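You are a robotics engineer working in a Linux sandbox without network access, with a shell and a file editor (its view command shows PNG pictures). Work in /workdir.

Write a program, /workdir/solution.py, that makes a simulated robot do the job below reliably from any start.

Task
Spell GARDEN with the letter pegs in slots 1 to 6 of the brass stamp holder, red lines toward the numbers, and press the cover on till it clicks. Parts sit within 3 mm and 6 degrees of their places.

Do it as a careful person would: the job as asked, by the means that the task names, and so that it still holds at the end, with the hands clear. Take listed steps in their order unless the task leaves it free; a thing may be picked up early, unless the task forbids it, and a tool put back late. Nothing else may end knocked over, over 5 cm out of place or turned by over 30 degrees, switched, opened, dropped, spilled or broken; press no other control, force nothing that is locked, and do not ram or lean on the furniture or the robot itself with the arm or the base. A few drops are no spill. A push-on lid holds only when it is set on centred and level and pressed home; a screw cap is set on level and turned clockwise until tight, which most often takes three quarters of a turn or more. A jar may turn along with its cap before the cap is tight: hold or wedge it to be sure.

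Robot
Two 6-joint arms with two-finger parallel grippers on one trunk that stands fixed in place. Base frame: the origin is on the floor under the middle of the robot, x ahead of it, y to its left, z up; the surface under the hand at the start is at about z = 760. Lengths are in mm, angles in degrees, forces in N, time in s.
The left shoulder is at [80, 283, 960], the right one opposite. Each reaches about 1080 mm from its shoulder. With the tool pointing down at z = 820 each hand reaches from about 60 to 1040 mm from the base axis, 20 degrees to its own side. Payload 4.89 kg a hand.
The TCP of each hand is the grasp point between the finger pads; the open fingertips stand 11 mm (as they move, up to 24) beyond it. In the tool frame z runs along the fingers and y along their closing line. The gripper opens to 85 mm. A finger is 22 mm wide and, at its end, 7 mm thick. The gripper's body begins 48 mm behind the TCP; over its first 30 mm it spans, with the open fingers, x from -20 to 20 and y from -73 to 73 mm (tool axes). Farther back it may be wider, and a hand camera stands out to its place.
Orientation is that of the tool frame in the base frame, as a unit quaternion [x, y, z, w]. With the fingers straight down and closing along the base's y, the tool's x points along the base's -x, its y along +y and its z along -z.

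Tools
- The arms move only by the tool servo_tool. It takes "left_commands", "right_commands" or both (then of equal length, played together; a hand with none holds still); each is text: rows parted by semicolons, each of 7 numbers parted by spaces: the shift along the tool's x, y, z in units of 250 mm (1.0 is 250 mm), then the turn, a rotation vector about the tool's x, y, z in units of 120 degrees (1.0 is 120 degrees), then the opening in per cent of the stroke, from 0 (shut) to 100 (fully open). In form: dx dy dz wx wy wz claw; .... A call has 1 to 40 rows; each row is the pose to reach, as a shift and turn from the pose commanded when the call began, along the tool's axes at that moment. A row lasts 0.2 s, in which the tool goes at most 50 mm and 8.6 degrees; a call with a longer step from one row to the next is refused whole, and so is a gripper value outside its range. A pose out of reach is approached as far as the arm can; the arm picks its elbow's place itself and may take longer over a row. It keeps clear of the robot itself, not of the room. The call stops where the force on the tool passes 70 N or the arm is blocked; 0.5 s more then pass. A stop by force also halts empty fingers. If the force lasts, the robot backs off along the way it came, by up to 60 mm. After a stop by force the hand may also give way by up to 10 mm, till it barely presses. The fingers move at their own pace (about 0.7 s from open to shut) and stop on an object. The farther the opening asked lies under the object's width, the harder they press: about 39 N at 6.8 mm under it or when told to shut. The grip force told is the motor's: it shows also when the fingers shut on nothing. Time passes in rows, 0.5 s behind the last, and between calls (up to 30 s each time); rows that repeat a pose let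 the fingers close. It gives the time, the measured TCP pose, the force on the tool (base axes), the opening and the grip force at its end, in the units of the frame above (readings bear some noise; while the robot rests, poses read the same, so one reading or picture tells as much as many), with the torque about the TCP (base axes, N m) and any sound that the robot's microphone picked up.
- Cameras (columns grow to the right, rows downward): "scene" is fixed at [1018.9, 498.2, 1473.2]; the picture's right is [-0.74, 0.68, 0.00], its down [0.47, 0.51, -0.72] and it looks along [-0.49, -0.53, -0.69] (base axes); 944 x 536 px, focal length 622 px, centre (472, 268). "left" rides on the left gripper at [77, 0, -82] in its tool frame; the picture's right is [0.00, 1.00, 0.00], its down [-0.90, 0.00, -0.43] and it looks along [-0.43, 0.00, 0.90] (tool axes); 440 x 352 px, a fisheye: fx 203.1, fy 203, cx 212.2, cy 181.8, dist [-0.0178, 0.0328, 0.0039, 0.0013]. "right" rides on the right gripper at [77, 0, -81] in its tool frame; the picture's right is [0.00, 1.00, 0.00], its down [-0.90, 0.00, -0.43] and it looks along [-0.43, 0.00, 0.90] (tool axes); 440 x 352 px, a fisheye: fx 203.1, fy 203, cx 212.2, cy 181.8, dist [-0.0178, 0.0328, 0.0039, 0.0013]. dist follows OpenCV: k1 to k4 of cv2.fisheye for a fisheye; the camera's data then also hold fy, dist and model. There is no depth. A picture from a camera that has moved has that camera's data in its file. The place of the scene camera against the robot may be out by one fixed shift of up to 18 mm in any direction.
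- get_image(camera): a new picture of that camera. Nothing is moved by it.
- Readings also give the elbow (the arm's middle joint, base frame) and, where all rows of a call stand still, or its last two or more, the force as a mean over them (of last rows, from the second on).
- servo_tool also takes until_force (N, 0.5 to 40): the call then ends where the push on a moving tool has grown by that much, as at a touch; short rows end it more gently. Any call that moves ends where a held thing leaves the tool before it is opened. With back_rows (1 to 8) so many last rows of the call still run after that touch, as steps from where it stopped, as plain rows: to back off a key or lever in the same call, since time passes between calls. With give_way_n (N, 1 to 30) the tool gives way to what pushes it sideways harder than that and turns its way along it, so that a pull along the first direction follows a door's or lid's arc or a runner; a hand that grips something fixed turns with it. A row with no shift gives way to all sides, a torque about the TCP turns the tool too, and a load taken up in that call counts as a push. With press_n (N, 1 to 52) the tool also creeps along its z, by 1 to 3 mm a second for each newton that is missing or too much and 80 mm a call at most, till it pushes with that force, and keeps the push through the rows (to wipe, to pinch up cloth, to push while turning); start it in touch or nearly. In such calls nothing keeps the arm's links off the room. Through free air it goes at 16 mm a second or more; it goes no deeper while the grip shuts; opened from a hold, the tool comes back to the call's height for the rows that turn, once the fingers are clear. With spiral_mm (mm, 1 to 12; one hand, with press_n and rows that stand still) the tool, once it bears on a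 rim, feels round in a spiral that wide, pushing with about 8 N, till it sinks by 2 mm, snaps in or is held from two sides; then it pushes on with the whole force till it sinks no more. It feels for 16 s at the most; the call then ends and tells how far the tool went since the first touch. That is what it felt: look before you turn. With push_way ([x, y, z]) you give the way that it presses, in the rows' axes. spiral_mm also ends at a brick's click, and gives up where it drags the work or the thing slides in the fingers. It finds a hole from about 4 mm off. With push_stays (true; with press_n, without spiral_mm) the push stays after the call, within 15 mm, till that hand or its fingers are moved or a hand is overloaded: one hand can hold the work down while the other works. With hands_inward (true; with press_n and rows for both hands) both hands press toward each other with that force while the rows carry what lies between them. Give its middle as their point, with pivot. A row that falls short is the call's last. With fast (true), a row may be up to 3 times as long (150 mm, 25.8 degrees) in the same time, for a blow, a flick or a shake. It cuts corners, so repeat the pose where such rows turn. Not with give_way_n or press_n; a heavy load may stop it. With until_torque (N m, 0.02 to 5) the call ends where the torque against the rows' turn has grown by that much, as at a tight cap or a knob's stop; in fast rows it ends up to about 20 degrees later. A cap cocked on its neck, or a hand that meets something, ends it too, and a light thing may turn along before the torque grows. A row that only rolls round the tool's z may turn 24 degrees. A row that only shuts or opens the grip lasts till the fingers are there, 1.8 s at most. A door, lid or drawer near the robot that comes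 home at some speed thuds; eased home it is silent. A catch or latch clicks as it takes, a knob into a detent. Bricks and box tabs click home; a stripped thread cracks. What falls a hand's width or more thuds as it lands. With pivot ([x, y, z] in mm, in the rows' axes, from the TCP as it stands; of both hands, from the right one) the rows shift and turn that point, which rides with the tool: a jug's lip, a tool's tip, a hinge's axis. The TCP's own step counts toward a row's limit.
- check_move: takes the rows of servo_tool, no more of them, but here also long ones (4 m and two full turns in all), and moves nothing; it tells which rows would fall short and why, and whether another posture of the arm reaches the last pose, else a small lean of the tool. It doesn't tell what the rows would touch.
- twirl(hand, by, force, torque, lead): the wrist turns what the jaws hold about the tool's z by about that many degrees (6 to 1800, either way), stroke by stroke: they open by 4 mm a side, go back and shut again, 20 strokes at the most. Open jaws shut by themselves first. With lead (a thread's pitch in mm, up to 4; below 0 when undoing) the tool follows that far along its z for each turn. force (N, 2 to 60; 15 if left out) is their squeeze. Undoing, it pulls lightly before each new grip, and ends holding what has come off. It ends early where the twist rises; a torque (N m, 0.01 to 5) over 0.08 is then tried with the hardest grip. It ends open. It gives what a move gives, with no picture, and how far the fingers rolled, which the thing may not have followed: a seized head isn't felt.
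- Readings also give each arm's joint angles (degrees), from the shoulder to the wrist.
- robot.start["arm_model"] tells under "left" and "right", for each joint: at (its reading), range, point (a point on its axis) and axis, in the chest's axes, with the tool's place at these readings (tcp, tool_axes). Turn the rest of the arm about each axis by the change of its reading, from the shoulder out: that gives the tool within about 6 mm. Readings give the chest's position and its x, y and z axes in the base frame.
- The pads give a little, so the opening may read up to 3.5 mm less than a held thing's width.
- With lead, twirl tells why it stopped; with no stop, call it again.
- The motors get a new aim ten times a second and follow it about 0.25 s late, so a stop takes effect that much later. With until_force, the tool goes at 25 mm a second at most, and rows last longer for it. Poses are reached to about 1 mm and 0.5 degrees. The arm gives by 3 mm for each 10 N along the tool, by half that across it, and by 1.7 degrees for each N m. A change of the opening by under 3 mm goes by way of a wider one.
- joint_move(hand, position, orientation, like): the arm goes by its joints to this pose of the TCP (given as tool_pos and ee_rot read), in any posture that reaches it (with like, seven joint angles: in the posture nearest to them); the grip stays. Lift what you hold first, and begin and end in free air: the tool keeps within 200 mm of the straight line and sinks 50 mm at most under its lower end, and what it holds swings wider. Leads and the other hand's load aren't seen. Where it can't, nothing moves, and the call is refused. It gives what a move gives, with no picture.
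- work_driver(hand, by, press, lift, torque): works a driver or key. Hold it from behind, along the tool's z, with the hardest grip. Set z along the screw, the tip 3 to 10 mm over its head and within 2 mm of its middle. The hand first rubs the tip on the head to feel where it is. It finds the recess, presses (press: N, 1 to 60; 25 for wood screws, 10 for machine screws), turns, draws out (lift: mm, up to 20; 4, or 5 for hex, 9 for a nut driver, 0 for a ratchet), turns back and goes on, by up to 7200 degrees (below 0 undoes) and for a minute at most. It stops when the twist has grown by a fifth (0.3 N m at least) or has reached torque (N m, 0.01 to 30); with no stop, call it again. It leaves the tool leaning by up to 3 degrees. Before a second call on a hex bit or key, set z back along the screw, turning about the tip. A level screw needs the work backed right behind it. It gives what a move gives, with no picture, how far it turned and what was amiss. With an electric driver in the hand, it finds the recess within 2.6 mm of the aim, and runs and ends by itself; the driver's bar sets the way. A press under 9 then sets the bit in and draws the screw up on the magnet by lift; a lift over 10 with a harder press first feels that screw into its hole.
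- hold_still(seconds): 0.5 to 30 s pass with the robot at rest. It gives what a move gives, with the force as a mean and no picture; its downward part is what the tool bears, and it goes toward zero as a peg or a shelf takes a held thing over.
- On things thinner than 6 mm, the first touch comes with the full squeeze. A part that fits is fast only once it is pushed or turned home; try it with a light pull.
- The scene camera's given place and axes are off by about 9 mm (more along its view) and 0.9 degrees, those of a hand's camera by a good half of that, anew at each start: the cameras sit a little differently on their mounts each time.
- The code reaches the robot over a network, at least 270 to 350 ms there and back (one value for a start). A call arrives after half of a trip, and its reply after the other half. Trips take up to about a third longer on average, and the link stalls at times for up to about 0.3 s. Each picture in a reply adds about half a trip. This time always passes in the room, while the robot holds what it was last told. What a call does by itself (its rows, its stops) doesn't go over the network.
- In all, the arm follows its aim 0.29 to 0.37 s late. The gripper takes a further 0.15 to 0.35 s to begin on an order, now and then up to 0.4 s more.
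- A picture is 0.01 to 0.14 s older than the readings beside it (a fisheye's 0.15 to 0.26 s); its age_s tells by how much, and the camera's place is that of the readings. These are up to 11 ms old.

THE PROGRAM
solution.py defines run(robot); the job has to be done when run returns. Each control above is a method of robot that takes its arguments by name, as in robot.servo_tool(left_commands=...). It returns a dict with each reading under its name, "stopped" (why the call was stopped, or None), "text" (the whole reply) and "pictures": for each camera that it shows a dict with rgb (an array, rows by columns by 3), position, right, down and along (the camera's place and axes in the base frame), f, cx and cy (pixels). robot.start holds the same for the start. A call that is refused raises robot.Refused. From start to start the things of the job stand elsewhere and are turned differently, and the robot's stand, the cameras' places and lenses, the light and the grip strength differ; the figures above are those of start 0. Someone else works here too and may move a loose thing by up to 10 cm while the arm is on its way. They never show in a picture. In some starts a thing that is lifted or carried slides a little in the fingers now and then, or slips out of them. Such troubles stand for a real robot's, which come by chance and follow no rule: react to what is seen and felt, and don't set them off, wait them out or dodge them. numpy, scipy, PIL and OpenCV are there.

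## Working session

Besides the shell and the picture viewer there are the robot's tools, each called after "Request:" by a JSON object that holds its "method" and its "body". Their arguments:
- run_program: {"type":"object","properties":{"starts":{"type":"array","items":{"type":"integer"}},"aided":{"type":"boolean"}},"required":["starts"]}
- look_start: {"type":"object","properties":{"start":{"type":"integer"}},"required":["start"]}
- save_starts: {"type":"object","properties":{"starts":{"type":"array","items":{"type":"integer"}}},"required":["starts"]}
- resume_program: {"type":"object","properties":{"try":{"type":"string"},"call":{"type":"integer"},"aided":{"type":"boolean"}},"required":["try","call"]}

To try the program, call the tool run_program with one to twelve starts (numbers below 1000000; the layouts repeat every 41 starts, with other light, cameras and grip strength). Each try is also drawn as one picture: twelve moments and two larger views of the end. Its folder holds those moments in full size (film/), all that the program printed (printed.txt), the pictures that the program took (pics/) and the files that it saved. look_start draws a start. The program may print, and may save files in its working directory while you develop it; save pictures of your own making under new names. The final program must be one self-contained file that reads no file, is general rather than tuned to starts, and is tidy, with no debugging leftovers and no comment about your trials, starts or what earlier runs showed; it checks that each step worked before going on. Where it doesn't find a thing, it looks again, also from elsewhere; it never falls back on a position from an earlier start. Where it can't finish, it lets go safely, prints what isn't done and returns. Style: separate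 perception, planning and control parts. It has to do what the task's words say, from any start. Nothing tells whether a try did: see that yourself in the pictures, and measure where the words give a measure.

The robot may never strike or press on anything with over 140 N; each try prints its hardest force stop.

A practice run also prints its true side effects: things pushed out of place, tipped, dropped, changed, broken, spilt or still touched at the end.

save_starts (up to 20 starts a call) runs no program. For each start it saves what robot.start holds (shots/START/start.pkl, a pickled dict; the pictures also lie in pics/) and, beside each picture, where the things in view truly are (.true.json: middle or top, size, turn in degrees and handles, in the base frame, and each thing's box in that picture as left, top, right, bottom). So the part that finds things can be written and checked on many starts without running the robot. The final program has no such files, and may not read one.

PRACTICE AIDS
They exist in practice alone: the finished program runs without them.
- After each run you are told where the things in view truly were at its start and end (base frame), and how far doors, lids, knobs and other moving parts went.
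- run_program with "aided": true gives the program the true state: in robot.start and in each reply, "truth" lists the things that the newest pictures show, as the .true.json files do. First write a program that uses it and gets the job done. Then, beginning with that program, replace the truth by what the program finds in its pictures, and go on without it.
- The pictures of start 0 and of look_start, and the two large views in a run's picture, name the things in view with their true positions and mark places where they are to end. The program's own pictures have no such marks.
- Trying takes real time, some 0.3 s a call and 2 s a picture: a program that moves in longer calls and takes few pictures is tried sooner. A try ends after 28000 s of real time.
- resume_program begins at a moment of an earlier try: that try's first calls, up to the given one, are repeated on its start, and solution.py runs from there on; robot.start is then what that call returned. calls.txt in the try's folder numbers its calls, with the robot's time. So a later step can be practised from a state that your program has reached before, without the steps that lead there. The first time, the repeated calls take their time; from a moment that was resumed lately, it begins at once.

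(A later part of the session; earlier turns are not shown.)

```bash
cd /workdir && cat parts/h_job.py
```

```text
class Arms:
    """Both arms. One works at a time, while the other waits at its own side."""

    def __init__(self, robot, scene):
        self.scene = scene
        self.by_side = {side: Arm(robot, side) for side in ("left", "right")}
        self.parked = set()

    def __iter__(self):
        return iter(self.by_side.values())

    def __getitem__(self, side):
        return self.by_side[side]

    def nearest(self, point):
        """The arm that holds something, else the one nearer to the point."""
        return min(self, key=lambda arm: (not arm.grip, norm(point - arm.kinematics.base)))

    def park(self, arm):
        if arm not in self.parked:
            base = arm.kinematics.base
            place = [base[0] + 440, base[1] + 110 * np.sign(base[1]), self.scene.table + 220]
            arm.travel(Pose(place, DOWN), self.scene.table + TRAVEL_HEIGHT)
            self.parked.add(arm)

    def go(self, arm, goal, opening=FULL_OPENING):
        for other in self:
            if other is not arm:
                self.park(other)
        self.parked.discard(arm)
        if not arm.grip:
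            arm.opening = opening
        arm.travel(goal, self.scene.table + TRAVEL_HEIGHT)


# ======================================================================================
# Looking about
# ======================================================================================

OVERVIEW = 255.0
STATIONS = {"left": [(805, 60), (615, 60), (615, 250), (805, 250), (805, 440), (615, 440)],
            "right": [(805, -130), (615, -130), (615, -340), (805, -340)]}
OTHER_STATIONS = {"left": [(700, -20), (560, 150), (850, 150), (700, 350), (560, 540), (780, 560)],
                  "right": [(560, -40), (850, -40), (700, -240), (560, -460), (800, -460)]}
CALIBRATION_VIEWS = [(215, 0, 0), (160, 0, 25), (190, 0, -20), (150, -80, 0), (150, 80, 0)]  # distance, yaw, tilt


def in_working_area(point):
    return 420 < point[0] < 930 and abs(point[1]) < 660


class Lookout:
    """Takes the hands' cameras about and keeps the scene up to date."""

    def __init__(self, arms, scene, planner):
        self.arms, self.scene, self.planner = arms, scene, planner

    def look(self, arm, target, sights):
        """Views of a point from those sights (distance, yaw, tilt) that the arm can take."""
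        views = []
        for sight in sights:
            tool = self.planner.viewpoint(arm.side, arm.camera.mount, target, *sight)
            if tool:
                tool = tool.at_height(max(tool.p[2], self.scene.table + TRAVEL_HEIGHT)) if arm.grip else tool
                self.arms.go(arm, tool)
                views.append(arm.photograph())
        return views

    def overviews(self, arm, places):
        """Views from above of one place after the other, each taken when it is asked for."""
        for x, y in places:
            yield from self.look(arm, np.array([x, y, self.scene.table]), [(OVERVIEW, 0, 0)])

    def find_holder(self, arm):
        scene = self.scene
        x, y = scene.holder.p[:2] if scene.holder else (670, 40)
        around = [(x, y), (x + 20, y + 110), (x + 20, y - 110), (x - 90, y), (x + 110, y)]
        for view in self.overviews(arm, around + STATIONS[arm.side] + OTHER_STATIONS[arm.side]):
            holder = find_holder(view, scene.table, scene.filled)
            if holder:
                scene.holder = holder
                return
        raise Trouble("the holder is not to be seen")

    def follow_holder(self, arm, view, screens=NOTHING):
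        """Refit the holder to a view; if it has been moved, find it again and give False."""
        holder = track_holder(view, self.scene.holder, self.scene.filled, screens)
        if holder:
            self.scene.holder = holder
        else:
            self.find_holder(arm)
        return holder is not None

    def calibrate(self, arm):
        """Measure how the camera sits on the hand, from views all round the empty holder."""
        scene = self.scene
        for attempt in range(4):
            if attempt or not scene.holder:
                self.find_holder(arm)
            sights = [(distance + 10 * attempt, yaw + 12 * attempt, tilt) for distance, yaw, tilt in CALIBRATION_VIEWS]
            views = self.look(arm, scene.holder.p, sights)
            bodies = [spot_holder(view, scene.table)[0] for view in views]
            middle = np.median([body.p for body in bodies], 0)
            pairs = [(view, body) for view, body in zip(views, bodies) if norm(body.p - middle) < 20]
            if len(pairs) >= 4:
                holder, share = calibrate(arm.camera, *zip(*pairs), scene.table)
                if share > 0.75 - 0.05 * attempt:
                    scene.holder, scene.table = holder, holder.p[2] - HOLDER_HEIGHT
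                    return
                arm.camera.mount = arm.camera.given_mount
        raise Trouble(f"the {arm.side} camera could not be calibrated")

    def first_survey(self):
        views = []
        for arm in self.arms:
            self.calibrate(arm)
            views += self.overviews(arm, STATIONS[arm.side])
        self.note_all(views)
        self.scene.spare_homes = {peg.letter: peg.pose for peg in self.scene.pegs
                                  if peg.letter and peg.letter not in WORD and peg.upright}

    def survey(self, stations):
        self.note_all([view for arm in self.arms for view in self.overviews(arm, stations[arm.side])])

    def note_all(self, views):
        self.scene.cover = find_cover(views, self.scene.table) or self.scene.cover
        self.scene.spots = even_spots(views, self.scene.table)
        self.note_pegs(views, in_working_area)

    def note_pegs(self, views, wanted):
        """Enter the pegs that the views show, and drop those that they speak against."""
        found = find_pegs(views, self.scene.table, wanted, self.scene.holder, self.scene.filled)
        letters, kept = {peg.letter for peg in found} - {None}, []
        for old in self.scene.pegs:
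            twin = next((peg for peg in found if norm(peg.middle - old.middle) < 18), None)
            seen = best_views(views, old.middle, 2)
            if twin:
                twin.letter = twin.letter or (None if old.letter in letters else old.letter)
            elif old.letter not in letters and not (wanted(old.middle) and seen and evidence_for(seen, old.pose) < 0.3):
                kept.append(old)
        self.scene.pegs = kept + found

    def search_around(self, point):
        """Look over the neighbourhood of a point afresh."""
        scene, (x, y) = self.scene, point[:2]
        views = list(self.overviews(self.arms.nearest(point), [(x - 10, y - 60), (x + 110, y), (x - 10, y + 60)]))
        closest_first = sorted(views, key=lambda view: view.grain(scene.holder.p))
        holder = next(filter(None, (find_holder(view, scene.table, scene.filled) for view in closest_first)), None)
        if holder and not is_at(holder, scene.holder, 5, 2):
            scene.holder = holder
        scene.cover = scene.cover or find_cover(views, scene.table)
        self.note_pegs(views, lambda place: in_working_area(place) and norm((place - point)[:2]) < 170)

    def examine(self, peg):
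        """Look at a peg closely, from the side of its letter if it lies."""
        face, middle = peg.pose.R[:, 2], peg.middle
        yaw = heading(-face) if abs(face[2]) < 0.9 else 0.0
        arm = self.arms.nearest(middle)
        views = self.look(arm, middle, [(165, yaw - 35, -15), (150, yaw, 25), (165, yaw + 35, -15)])
        if len(views) < 2:
            views += self.look(arm, middle, [(160, -60, 0), (160, 60, 0)])
        self.note_pegs(views, lambda place: norm((place - middle)[:2]) < 75)
        for other in self.scene.pegs:
            other.examined |= norm(other.middle - middle) < 25

    def candidate(self, letter):
        """The peg with this letter, else a fallen one whose letter is hidden; examined if it isn't upright."""
        scene = self.scene
        for stations in (None, OTHER_STATIONS, STATIONS):
            if stations:
                self.survey(stations)
            for _ in range(12):
                peg = scene.peg(letter)
                if peg and (peg.upright or peg.examined):
                    return peg
                doubtful = [other for other in scene.pegs if not other.examined and (stations or not other.letter)]
                peg = peg or min(doubtful, key=lambda other: other.likeness, default=None)
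                if not peg:
                    break
                self.examine(peg)
            hidden = [peg for peg in scene.pegs if not peg.letter and not peg.upright]
            if hidden:
                return max(hidden, key=lambda peg: peg.evidence)
        raise Trouble(f"the peg {letter} is not to be seen")

    def examine_cover(self):
        """Look at the cover closely from both sides, searching for it if it isn't where it was."""
        scene = self.scene
        for stations in (None, None, OTHER_STATIONS, STATIONS, None):
            if stations:
                self.survey(stations)
            if scene.cover:
                yaw = wrap(2 * scene.cover.yaw + 180) / 2
                sights = [(165, yaw - 50, 0), (185, yaw, -20), (165, yaw + 50, 0)]
                views = self.look(self.arms.nearest(scene.cover.p), scene.cover.p, sights)
                starts = filter(None, (scene.cover, find_cover(views, scene.table)))
                pose, share = max((refine_cover(views, start) for start in starts), key=lambda fitted: fitted[1])
                if share > 0.55:
                    scene.cover = pose
                    return
                place, scene.cover = scene.cover.p, None
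                self.search_around(place)
        raise Trouble("the cover is not to be seen")


# ======================================================================================
# The job
# ======================================================================================

SHANK_LENGTH = PEG_LENGTH - HEAD_LENGTH
PIN_HEIGHT = 15.0


class Job:
    """Sets the six pegs and then the cover, checking each step and taking it up again if it failed."""

    def __init__(self, robot):
        self.scene = Scene()
        self.arms = Arms(robot, self.scene)
        self.planner = Planner(self.scene, {arm.side: arm.kinematics for arm in self.arms})
        self.lookout = Lookout(self.arms, self.scene, self.planner)
        self.covered, self.letter_in_hand, self.doubted = False, None, []
        self.patience = 12

    def do(self):
        if not self.persist(self.lookout.first_survey, tries=2):
            return
        for _ in range(3):
            for slot in range(len(WORD)):
                if slot not in self.scene.filled:
                    self.persist(self.set_letter, slot)
            if self.persist(self.proofread) and len(self.scene.filled) == len(WORD):
                self.covered = self.persist(self.set_cover)
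                break
        for letter in self.scene.spare_homes:
            self.persist(self.restore, letter)

    def persist(self, step, *arguments, tries=5):
        """Run a step until it works, tidying up after each failure; False if it never does."""
        for _ in range(min(tries, self.patience)):
            try:
                self.tidy_up()
                step(*arguments)
                return True
            except Trouble as trouble:
                print(f"{step.__name__}: {trouble}")
                self.patience -= 1
                self.doubted += [] if trouble.place is None else [trouble.place]
        return False

    def tidy_up(self):
        """Put down whatever a hand still holds, and look where things may have changed."""
        for arm in self.arms:
            if arm.grip:
                self.put_down(arm, self.planner.refuges(arm.side, arm.grip, arm.pose))
        while self.doubted:
            self.lookout.search_around(self.doubted.pop())

    def finish(self):
        self.doubted, self.patience = [], 4
        for arm in self.arms:
            self.persist(self.arms.park, arm, tries=2)
        undone = [f"{letter} is not in slot {slot + 1}" for slot, letter in enumerate(WORD) if slot not in self.scene.filled]
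        undone += [] if self.covered else ["the cover is not on"]
        print("Not done: " + "; ".join(undone) if undone else f"{WORD} is set and the cover has clicked on.")

    # ---- Taking and putting down

    def take(self, arm, tool, grip):
        """Go in along the fingers to this pose and close on the thing there."""
        entry = arm.aim
        above = tool @ Pose([0, 0, (tool.inv() @ entry).p[2] + 4])
        arm.feel([(above, 4.0), (tool @ Pose([0, 0, -4]), 4.0), (tool, 2.0)], force=4)
        opening = arm.opening
        if norm(arm.pose.p - tool.p) > 5:
            problem = "a finger met something"
        elif not arm.close_on(grip, tool):
            problem = "the fingers closed on nothing"
        else:
            return
        self.planner.failed.append(tool)
        self.release(arm, opening)
        raise Trouble(problem, tool.p)

    def release(self, arm, opening):
        """Open the fingers and draw them back until they are clear."""
        arm.open(opening)
        arm.play(line(arm.aim, self.planner.approach(arm.aim, opening), 10.0))

    def put_down(self, arm, places):
        """Lower what the hand holds onto the first of these places that is free."""
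        grip = arm.grip
        for place in itertools.islice(places, 4):
            tool = place @ grip.tool
            self.arms.go(arm, tool.shifted(SAFE_HEIGHT * UP))
            arm.feel([(tool.shifted((BOARD_HEIGHT + 3) * UP), 5.0), (tool.shifted(-5 * UP), 1.5)], force=3)
            if arm.pose.p[2] < tool.p[2] + BOARD_HEIGHT + 6:
                rest = arm.pose @ grip.tool.inv()
                self.release(arm, grip.width + 10)
                if grip.solid is COVER:
                    self.scene.cover = rest
                else:
                    self.scene.pegs.append(Peg(rest, self.letter_in_hand))
                return
            self.scene.spots = [spot for spot in self.scene.spots if norm((spot - place.p)[:2]) > 45]
        raise Trouble("there is no free place to put something down")

    def above(self, arm, place, height):
        """The tool's pose that holds its load this high above a place in the holder's frame."""
        return (self.scene.holder @ place).shifted(height * UP) @ arm.grip.tool

    def fit_in(self, arm, place, depth, sight):
        """Lower the arm's load to a place in the holder's frame; for the last depth, slot or pins guide it."""
        def way(*legs):
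            return [(self.above(arm, place, height), step) for height, step in legs]

        def left_to_go():
            return arm.pose.p[2] - self.above(arm, place, 0).p[2]

        for _ in range(4):
            self.arms.go(arm, self.above(arm, place, SAFE_HEIGHT - HOLDER_HEIGHT + depth))
            if not sight(arm) or arm.feel(way((depth + 26, 4.0), (depth + 4, 4.0)), force=4) or not sight(arm):
                continue
            arm.feel(way((depth + 2, 1.5), (depth - 5, 1.5), (-4, 3.0)), force=8)
            if abs(left_to_go() - depth) < 6:
                arm.search(force=10, width=4)
            if left_to_go() < depth - 6:
                return
        raise Trouble("the way into the holder is not free", self.scene.holder.p)

    # ---- The pegs

    def fetch(self, letter, grips, goal):
        """Get a peg into a hand that can bring it to goal(), regripping as needed; None if it is there already."""
        for _ in range(10):
            peg = self.lookout.candidate(letter)
            if peg.letter == letter and is_at(peg.pose, goal()):
                return None
            pickup = peg.upright and self.planner.delivery(peg.pose, grips, goal(), self.scene.solids(peg))
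            if pickup:
                return self.pick_peg(peg, pickup)
            plan = self.planner.regrip(peg, grips, goal())
            if not plan:
                raise Trouble("a peg lies where no hand can take it", peg.middle)
            self.put_down(self.pick_peg(peg, plan[0]), plan[1])
        raise Trouble(f"the peg {letter} does not come to stand")

    def set_letter(self, slot):
        scene = self.scene
        arm = self.fetch(WORD[slot], setting_grips(slot, scene.filled), lambda: scene.seat(slot))
        if arm:
            self.insert(arm, slot)
        else:
            scene.pegs.remove(scene.peg(WORD[slot]))
        scene.filled = tuple(sorted(scene.filled + (slot,)))

    def restore(self, letter):
        """Stand a spare peg back in its place if something that fell has upset it."""
        home, peg = self.scene.spare_homes[letter], self.scene.peg(letter)
        upset = not peg or not is_at(peg.pose, home, 35, 20)
        if upset and any(norm((place - home.p)[:2]) < 170 for arm in self.arms for place in arm.losses):
            arm = self.fetch(letter, PLAIN_GRIPS, lambda: home)
            if arm:
                self.put_down(arm, [home.at_height(self.scene.table + PEG_LENGTH)])

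    def pick_peg(self, peg, pickup):
        """Take a last look at a peg and grip it; gives the arm that holds it."""
        arm, scene = self.arms[pickup.side], self.scene
        self.arms.go(arm, self.planner.approach(peg.pose @ pickup.grip.tool, pickup.opening), pickup.opening)
        seen = confirm_peg(arm.photograph(), peg, scene.table, scene.solids(peg))
        if not seen:
            raise Trouble("the peg is not where it was", peg.middle)
        scene.pegs[scene.pegs.index(peg)] = seen
        if seen.letter != peg.letter or seen.pose.apart(peg.pose)[1] > 25:
            raise Trouble("the peg is not as it was read")
        self.take(arm, seen.pose @ pickup.grip.tool, pickup.grip)
        scene.pegs.remove(seen)
        self.letter_in_hand = seen.letter
        return arm

    def sight_peg(self, arm):
        """Measure the held peg and the holder in one picture; False if the holder had been moved."""
        view = arm.photograph()
        pose = find_held_peg(view, arm.pose @ arm.grip.tool.inv(), self.letter_in_hand)
        if not pose:
            raise Trouble("the peg sits badly in the fingers")
        arm.grip.tool = pose.inv() @ arm.pose
        return self.lookout.follow_holder(arm, view, PEG.at(pose).grown(1.0))

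    def insert(self, arm, slot):
        place = seat(slot).shifted([0.6 * free_side(slot, self.scene.filled), 0, 0])
        self.fit_in(arm, place, SHANK_LENGTH, self.sight_peg)
        self.release(arm, arm.grip.width + 8)
        self.check_seated(arm, slot)

    def check_seated(self, arm, slot):
        scene, view = self.scene, arm.photograph()
        scene.holder = track_holder(view, scene.holder, scene.filled + (slot,)) or scene.holder
        peg = refine_peg([view], scene.seat(slot))
        if peg.letter != WORD[slot] or not is_at(peg.pose, scene.seat(slot)):
            raise Trouble("the peg is not down in its slot", scene.holder.p)

    def proofread(self):
        """Read the word in the holder; a slot that doesn't show its letter counts as empty again."""
        scene = self.scene
        arm = self.arms.nearest(scene.cover.p if scene.cover else scene.holder.p)
        yaw = wrap(2 * scene.holder.yaw + 180) / 2
        views = self.lookout.look(arm, scene.holder.p, [(160, yaw, 15)])
        if not views or not self.lookout.follow_holder(arm, views[0]):
            raise Trouble("the holder is not where it was")
        likeness = letters_seated(views, scene.holder, scene.filled)
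        scene.filled = tuple(slot for slot in scene.filled if not 0 < likeness[slot] < 0.7)

    # ---- The cover

    def set_cover(self):
        for _ in range(3):
            self.lookout.examine_cover()
            plan = self.planner.cover_delivery(self.scene.cover)
            if plan:
                self.press_on(self.pick_cover(plan[0]), plan[1])
                return
            plan = self.planner.cover_relay()
            if not plan:
                raise Trouble("the cover lies where no hand can take it")
            self.put_down(self.pick_cover(plan[0]), plan[1])
        raise Trouble("the cover does not come to stand")

    def pick_cover(self, pickup):
        arm, scene = self.arms[pickup.side], self.scene
        opening = pickup.opening + 4
        self.arms.go(arm, self.planner.approach(scene.cover @ pickup.grip.tool, opening), opening)
        cover, share = fit_cover([arm.photograph()], scene.cover, [1, 1, 0.5, 0, 0.5, 1], (3, 2, 2))
        if share < 0.4:
            raise Trouble("the cover is not as it was seen")
        self.take(arm, cover @ pickup.grip.tool, pickup.grip)
        scene.cover = None
        return arm

    def sight_cover(self, arm):
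        """Measure the held cover and the holder in one picture; False if the holder had been moved."""
        view = arm.photograph()
        pose, share = fit_cover([view], arm.pose @ arm.grip.tool.inv(), [1, 1.5, 1, 0, 1.5, 4])
        if share < 0.5:
            raise Trouble("the cover sits badly in the fingers")
        arm.grip.tool = pose.inv() @ arm.pose
        return self.lookout.follow_holder(arm, view, COVER.at(pose).grown(1.0))

    def press_on(self, arm, place):
        """Set the cover on its pins and press, harder each time, until it clicks."""
        arm.sounds.clear()
        self.fit_in(arm, place, PIN_HEIGHT, self.sight_cover)
        for force in (12, 25, 40):
            arm.feel([(self.above(arm, place, -force / 3 - 5), 1.5)], force)
            if any("snap" in sound or "click" in sound for sound in arm.sounds):
                break
        else:
            if not arm.feel([(self.above(arm, place, PIN_HEIGHT + 4), 1.5)], force=5):
                raise Trouble("the cover does not click", self.scene.holder.p)
        self.release(arm, arm.grip.width + 16)


def run(robot):
    job = Job(robot)
    try:
        job.do()
    finally:
        job.finish()
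```

```bash
cd /workdir && cat parts/a_geometry.py parts/b_shapes.py parts/d_holder.py
```

```text
"""Spell GARDEN with letter pegs in the brass stamp holder and press the cover on.

Lengths are in mm, angles in degrees, forces in N. The parts of this file: geometry, shapes
of the things, perception, planning, control, and the job that ties them together.
"""
import itertools
from dataclasses import dataclass
from functools import cached_property, lru_cache

import cv2
import numpy as np
from scipy.spatial.transform import Rotation

WORD = "GARDEN"


# ======================================================================================
# Geometry
# ======================================================================================

UP = np.array([0.0, 0.0, 1.0])
DOWN = np.diag([-1.0, 1.0, -1.0])


def rot(vector):
    """The rotation matrix of a rotation vector."""
    return cv2.Rodrigues(np.radians(np.asarray(vector, float)))[0]


def rot_z(angle):
    return rot([0, 0, angle])


def turn_of(R):
    """The rotation vector of a rotation matrix."""
    return Rotation.from_matrix(R).as_rotvec(degrees=True)


def norm(v):
    return np.linalg.norm(v, axis=-1)


def unit(v):
    return v / (norm(v)[..., None] + 1e-9)


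def wrap(angle):
    return (angle + 180.0) % 360.0 - 180.0


def heading(v):
    return np.degrees(np.arctan2(v[1], v[0]))


def grid(*axes):
    """All combinations of the given coordinates, one point a row."""
    return np.stack(np.meshgrid(*axes, indexing="ij"), -1).reshape(-1, len(axes)).astype(float)


class Pose:
    """A rigid placement; calling it maps points from its own frame to the outer one."""

    def __init__(self, p=(0, 0, 0), R=None):
        self.p = np.array(p, float)
        self.R = np.eye(3) if R is None else np.array(R, float)

    def __matmul__(self, other):
        return Pose(self(other.p), self.R @ other.R)

    def __call__(self, points):
        return np.asarray(points, float) @ self.R.T + self.p

    def inv(self):
        return Pose(-self.p @ self.R, self.R.T)

    def shifted(self, shift):
        return Pose(self.p + shift, self.R)

    def at_height(self, z):
        return Pose([self.p[0], self.p[1], z], self.R)

    def nudged(self, step):
        """Shifted by step[:3] and turned about its own origin by step[3:], in outer axes."""
        return Pose(self.p + step[:3], rot(step[3:]) @ self.R)

    def apart(self, other):
        """Distance and angle to another pose."""
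        return norm(self.p - other.p), norm(turn_of(self.R @ other.R.T))

    @property
    def yaw(self):
        return heading(self.R[:, 0])


def is_at(pose, goal, distance=2.5, angle=5.0):
    return bool(np.all(np.array(pose.apart(goal)) <= [distance, angle]))


class Boxes:
    """A solid made of oriented boxes."""

    def __init__(self, centres, axes, halves):
        self.centres, self.axes, self.halves = centres, axes, halves

    @staticmethod
    def spanning(*spans):
        """Boxes along the axes, each given as (x0, x1, y0, y1, z0, z1)."""
        spans = np.array(spans, float).reshape(-1, 3, 2)
        return Boxes(spans.mean(2), np.tile(np.eye(3), (len(spans), 1, 1)), np.ptp(spans, axis=2) / 2)

    def __add__(self, other):
        return Boxes(np.r_[self.centres, other.centres], np.r_[self.axes, other.axes],
                     np.r_[self.halves, other.halves])

    def __getitem__(self, which):
        return Boxes(self.centres[which], self.axes[which], self.halves[which])

    def at(self, pose):
        return Boxes(pose(self.centres), self.axes @ pose.R.T, self.halves)

    def grown(self, margin):
        return Boxes(self.centres, self.axes, self.halves + margin)

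    @property
    def corners(self):
        return self.centres[:, None] + (grid(*[(-1, 1)] * 3) * self.halves[:, None]) @ self.axes

    def gap(self, other, enough=30.0):
        """The least separation from another solid, capped; below zero where they overlap."""
        offsets = other.centres - self.centres[:, None]
        i, j = np.nonzero(norm(offsets) < norm(self.halves)[:, None] + norm(other.halves) + enough)
        a, b = self.axes[i], other.axes[j]
        ways = np.concatenate([a, b, unit(np.cross(a[:, :, None], b[:, None]).reshape(-1, 9, 3))], 1)
        extents = np.concatenate([a * self.halves[i, :, None], b * other.halves[j, :, None]], 1)
        gaps = np.abs(ways @ offsets[i, j, :, None])[..., 0] - np.abs(ways @ extents.transpose(0, 2, 1)).sum(2)
        return np.where(norm(ways) > 0.9, gaps, -np.inf).max(1).min(initial=enough)

    def hold(self, point):
        return (np.abs(self.axes @ (point - self.centres)[..., None])[..., 0] < self.halves).all(1).any()

    def hide(self, eye, points):
        """For each point: does the solid lie between it and the eye?"""
        ways = points - eye
        hidden = np.zeros(ways.shape[:-1], bool)
        for centre, axes, half in zip(self.centres, self.axes, self.halves):
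            enter, leave = 0.0, 1.0
            for axis, extent in zip(axes, half):
                speed = 1 / (ways @ axis + 1e-9)
                middle, span = (centre - eye) @ axis * speed, extent * np.abs(speed)
                enter, leave = np.maximum(enter, middle - span), np.minimum(leave, middle + span)
            hidden |= enter < leave
        return hidden


NOTHING = Boxes.spanning()


# ======================================================================================
# Shapes of the things and of the hand
# ======================================================================================

NOMINAL_TABLE = 760.0
BOARD_HEIGHT = 8.0

# Peg: origin in the middle of the letter face, x the way of reading, z out of the face.
PEG_LENGTH, HEAD_LENGTH = 37.0, 18.0
HEAD_SIZE = (21.0, 26.0)
PEG = Boxes.spanning((-10.5, 10.5, -13, 13, -HEAD_LENGTH, 0), (-9, 9, -11, 11, -PEG_LENGTH, -HEAD_LENGTH))
PEG_MIDDLE = np.array([0.0, 0.0, -PEG_LENGTH / 2])
RED_LINE = np.array([0.0, -9.5, 0.0])
RED_STRIPE = Boxes.spanning((-7, 7, -10.5, -8.5, -1, 0))
RED_FOOT = np.array([0.0, 0.0, -PEG_LENGTH])
GLYPH_MIDDLE, GLYPH_HEIGHT, GLYPH_STROKE = 1.95, 15.9, 2.6
GLYPHS = {
    "G": [[(2.4, 3.9), (2.2, 5.6), (1.2, 6.7), (-1.3, 6.7), (-2.4, 5.2), (-2.4, -5.2), (-1.5, -6.8), (1.2, -6.8),
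           (2.3, -5.3)], [(2.3, -8), (2.3, -0.2), (1.4, -0.2)]],
    "A": [[(-2.8, -8), (-1.1, 8)], [(2.8, -8), (1.1, 8)], [(-2, -4.2), (2, -4.2)]],
    "R": [[(-2.4, -8), (-2.4, 8)], [(-2.4, 6.8), (1.4, 6.8), (2.3, 5.7), (2.3, 2.5), (1.1, 0.8), (-2.4, 0.8)],
          [(1.1, 0.8), (2.2, -1.4), (2.3, -8)]],
    "D": [[(-2.4, -8), (-2.4, 8)], [(-2.4, 6.9), (0.8, 6.9), (2.4, 5.2), (2.4, -5), (0.8, -6.9), (-2.4, -6.9)]],
    "E": [[(-1.8, -8), (-1.8, 8)], [(-1.8, 6.8), (1.8, 6.8)], [(-1.8, 0.3), (1.3, 0.3)], [(-1.8, -6.8), (1.8, -6.8)]],
    "N": [[(-2.6, -8), (-2.6, 8)], [(-2.3, 8), (2.3, -8)], [(2.6, -8), (2.6, 8)]],
    "S": [[(2.3, 4.6), (2, 5.9), (0.8, 6.8), (-0.9, 6.8), (-2.1, 5.6), (-2.2, 3), (2.2, -2), (2.3, -5.3), (1.2, -6.8),
           (-1, -6.8), (-2.3, -5.5), (-2.3, -3.4)]],
    "T": [[(-2.3, 6.7), (2.3, 6.7)], [(0, 6.7), (0, -8)]],
    "B": [[(-2.5, -8), (-2.5, 8)], [(-2.5, 6.9), (1, 6.9), (2.2, 5.8), (2.1, 2.7), (1.1, 0.9), (-2.5, 0.9)],
          [(1.1, 0.9), (2.5, -1.5), (2.5, -5.3), (0.9, -6.9), (-2.5, -6.9)]],
}

# Holder: origin on the top face in the middle of the slots, x from slot 1 to 6, numbers at -y.
HOLDER_HEIGHT, SLOT_PITCH, SEATED_HEIGHT = 20.0, 22.0, 18.0
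HOLDER = Boxes.spanning((-88, 88, -28, 22, -HOLDER_HEIGHT, 0), (-81, -74, -3.5, 3.5, 0, 15), (74, 81, -3.5, 3.5, 0, 15))

# Cover: origin on the top of the plate under the knob, x along the plate.
PLATE_HEIGHT, KNOB_RADIUS = 24.0, 12.0
KNOB = np.array([0.0, 0.0, 16.5])
COVER = Boxes.spanning((-87, 87, -17, 17, -4, 0), (-12, 12, -12, 12, 0, 26),
                       (-84, -71, -6.5, 6.5, -PLATE_HEIGHT, -4), (71, 84, -6.5, 6.5, -PLATE_HEIGHT, -4))


def seat(slot):
    """The pose of a seated peg in the holder's frame; slots count from 0."""
    return Pose([(slot - 2.5) * SLOT_PITCH, 0, SEATED_HEIGHT])


def fingertip(opening):
    """How far the fingertips stand beyond the TCP: the fingers swing on links."""
    return np.sqrt(57.5 ** 2 - (opening / 2 - 5.5) ** 2) - 33.0


@lru_cache(maxsize=None)
def hand(opening):
    """The gripper with its camera in the tool frame; the first four boxes are the fingers."""
    tip, pad = fingertip(opening), opening / 2
    fingers = [(-11, 11, pad, pad + 7.5, tip - 40, tip), (-8, 8, pad + 7, pad + 14, tip - 40, tip - 6)]
    links = [(-20, 20, pad, pad + 33, tip - 62, tip - 38)]
    mirrored = [(x0, x1, s * y0, s * y1, z0, z1) for x0, x1, y0, y1, z0, z1 in fingers + links for s in (-1, 1)]
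    return Boxes.spanning(*mirrored, (-20, 20, -73, 73, -90, -48), (-38, 38, -45, 45, -230, -78),
                          (-56, -28, -20, 20, -112, -72), (30, 95, -16, 16, -112, -66))


# ======================================================================================
# Perception: the holder, the cameras' mounts, the cover, the bare table
# ======================================================================================

def top_face_edges(x0, x1, y0, y1, z, hole=False):
    """The four sides of a level rectangle, facing out of a face or into a hole."""
    corners = np.array([(x0, y0, z), (x1, y0, z), (x1, y1, z), (x0, y1, z)], float)
    outward = np.array([(0, -1, 0), (1, 0, 0), (0, 1, 0), (-1, 0, 0)]) * (-1 if hole else 1)
    return [(corners[i], corners[(i + 1) % 4], UP, outward[i]) for i in range(4)]


def brighter_inside(inner, outer):
    return (inner - outer) @ np.float32([0.5, 0.5, 0])


SLOT_HALF, SLOT_LIP = (9.5, 11.4), -1.0
SLOT_PLACES = [seat(slot).p[0] for slot in range(len(WORD))]
HOLDER_BODY = Outline(top_face_edges(-88, 88, -25, 25, 0), 4.0, brighter_inside)


@lru_cache(maxsize=None)
def holder_outline(filled):
    edges = top_face_edges(-88, 88, -28, 22, 0)
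    for slot, x in enumerate(SLOT_PLACES):
        if slot not in filled:
            edges += top_face_edges(x - SLOT_HALF[0], x + SLOT_HALF[0], -SLOT_HALF[1], SLOT_HALF[1], SLOT_LIP, True)
    heads = sum((PEG.at(seat(slot))[:1] for slot in filled), NOTHING)
    return Outline(edges, 5.0, brighter_inside, solid=heads.grown(np.array([0, 6, 0])))


def spot_holder(view, table, filled=()):
    """A rough pose of the holder's body in one view, up to a half turn, and how well it suits."""
    points = view.level_patch(table + HOLDER_HEIGHT)
    rgb, seen = view.colours_at(points)
    brass = ramp(tint(rgb, YELLOWNESS), 0.1, 0.5) * seen
    light = (ramp(rgb[..., 0] / (blurred(rgb[..., 0], 8) + 10), 0.4, 1.2) - 0.75) * seen

    def body(u, v):
        return patch(within(u, v, 88, 25), within(u, v, 98, 35) & ~within(u, v, 90, 27))

    def slots(u, v):
        return patch(within(u, v, 88, 25) & ~within(u, v, 67, 16), within(u, v, 65, 9))

    return best_match(points, (brass, body)) if filled else best_match(points, (brass, body), (light, slots))


def both_ways(body):
    """The two poses of the holder that have this body."""
    return [body @ Pose(R=rot_z(turn)) @ Pose([0, 3, 0]) for turn in (0, 180)]


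def fit_outline(outline, views, pose, spread, reaches, screens=NOTHING):
    return fit(pose, spread, reaches, lambda at, reach: [outline.marks(view, at, reach, screens) for view in views])


def calibrate(camera, views, bodies, table):
    """Set a camera's mount from its views of the empty holder and the rough body found in each.

    Gives the holder's pose and the least share of its edge points that agree in a view.
    """
    spread = np.array([5, 5, 6, 0.6, 0.6, 0.6, 20, 20, 1.5, 0, 0, 5])

    def adjust(outline, origin, starts, step):
        for reach in (3, 3, 2, 2):
            marks = [outline.marks(view, start, reach) for view, start in zip(views, starts)]
            step = settle(lambda s: np.concatenate([m(origin.nudged(s[6:]), camera.given_mount.nudged(s[:6]))
                                                    for m in marks]), spread, step)
            camera.mount, starts = camera.given_mount.nudged(step[:6]), [origin.nudged(step[6:])] * len(views)
        return min(agreement(outline, [view], starts[0]) for view in views), starts[0], step

    level = bodies[0].at_height(table + HOLDER_HEIGHT)
    bodies = [body @ Pose(R=rot_z(180 * (abs(wrap(body.yaw - level.yaw)) > 90))) for body in bodies]
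    bodies = [fit_outline(HOLDER_BODY, [view], body, [6, 6, 8, 0, 0, 3], (10, 6, 3, 2))
              for view, body in zip(views, bodies)]
    _, body, step = adjust(HOLDER_BODY, level, bodies, np.zeros(12))
    holder = max(both_ways(body), key=lambda pose: agreement(holder_outline(()), views, pose))
    step = np.r_[step[:6], 0, 0, step[8], 0, 0, 0]
    share, holder, _ = adjust(holder_outline(()), holder.at_height(level.p[2]), [holder] * len(views), step)
    return holder, share


def bluer_inside(inner, outer):
    return norm(inner - outer) * ramp(tint(inner, BLUENESS) - tint(outer, BLUENESS), -0.005, 0.03)


def browner_inside(inner, outer):
    return norm(inner - outer) * ramp(tint(inner, REDNESS) - tint(outer, REDNESS), -0.01, 0.02)


PLATE_OUTLINE = Outline(box_edges(COVER[:1]), 4.0, bluer_inside, rim_only=True, solid=COVER[1:2].grown(1.0))


def knob_outline(view, cover):
    """The two flanks of the knob as the view sees them."""
    sight = unit(cover.inv()(view.eye.p) - KNOB)
    side = unit(np.cross(sight, [1, 0.01, 0]))
    ways = [rot(sight * angle) @ side for angle in range(0, 360, 15)]
    rim = [(KNOB + KNOB_RADIUS * way, np.cross(sight, way), way) for way in ways if abs(way[2]) < 0.3]
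    return Outline([(point - along, point + along, sight, way) for point, along, way in rim], 4.0, browner_inside)


def fit_cover(views, pose, spread, reaches=(6, 4, 2, 2)):
    """The cover's pose fitted to the views, and the share of its edge points that agree."""
    def measure(at, reach):
        return [outline.marks(view, at, reach) for view in views for outline in (PLATE_OUTLINE, knob_outline(view, at))]
    pose = fit(pose, spread, reaches, measure)
    return pose, agreement(PLATE_OUTLINE, views, pose)


def refine_cover(views, pose):
    """Like fit_cover, for a cover that may lie rolled about its length; on its feet it has no roll."""
    pose, share = fit_cover(views, pose, [4, 4, 4, 12, 3, 2], (6, 6, 4, 2, 2))
    roll = heading(pose.R[2, [2, 1]])
    return (pose, share) if abs(roll) > 9 else fit_cover(views, pose @ Pose(R=rot([-roll, 0, 0])), [3, 3, 3, 0, 3, 2])


def spot_cover(view, table, roll):
    """A rough pose of the cover in one view, on its feet or rolled onto a side, and how well it suits."""
    attitude = Pose(R=rot([roll, 0, 0]))
    _, knob_aside, knob_above = attitude(KNOB)
    points = view.level_patch(table + BOARD_HEIGHT / 2 - COVER.at(attitude).corners[..., 2].min())
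    rgb, seen = view.colours_at(points)
    blue = (ramp(tint(rgb, BLUENESS), 0.0, 0.1) + ramp(tint(rgb, BLUENESS), -0.15, 0.0) - 1) * seen
    rgb, seen = view.colours_at(points + knob_above * UP)
    brown = ramp(tint(rgb, REDNESS), 0.01, 0.07) * ramp(tint(rgb, WARMTH), 0.08, 0.2) * seen

    def plate(u, v):
        inside = within(u, v, 85, 4 if roll else 15) & (np.abs(u) > 18)
        return patch(inside, within(u, v, 97, 27) & ~within(u, v, 90, 20))

    def knob(u, v):
        away = np.hypot(u, v - knob_aside)
        return patch(away < 11, np.abs(away - 21) < 4)

    pose, score = best_match(points, (blue, plate), (brown, knob))
    return pose @ attitude, score


def find_cover(views, table):
    """The cover's pose, if the views show it."""
    best, found = 0.3, None
    for view, roll in itertools.product(views, (0, 90, -90)):
        pose, score = spot_cover(view, table, roll)
        if score > best:
            pose = fit_cover([view], pose, [8, 8, 3, 0, 0, 3])[0]
            pose, share = refine_cover(best_views(views, pose.p, 3) or [view], pose)
            if share * score > best and -15 < COVER.at(pose).corners[..., 2].min() - table < 40:
                best, found = share * score, pose
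    return found


def even_spots(views, table):
    """Places where the table or a board is flat and plain for some way around."""
    disc = np.array([point for point in grid(*[range(-27, 28, 3)] * 2, [0]) if norm(point) < 28])
    spots = []
    for spot in grid(range(540, 741, 20), range(-540, 601, 20), [table]):
        steepness = [np.percentile(norm(sample(view.slopes, view.project(spot + disc))), 98)
                     for view in best_views(views, spot, 2) if view.shows(spot + disc).all()]
        if min(steepness, default=1.0) < 0.045:
            spots.append(spot)
    return spots
```

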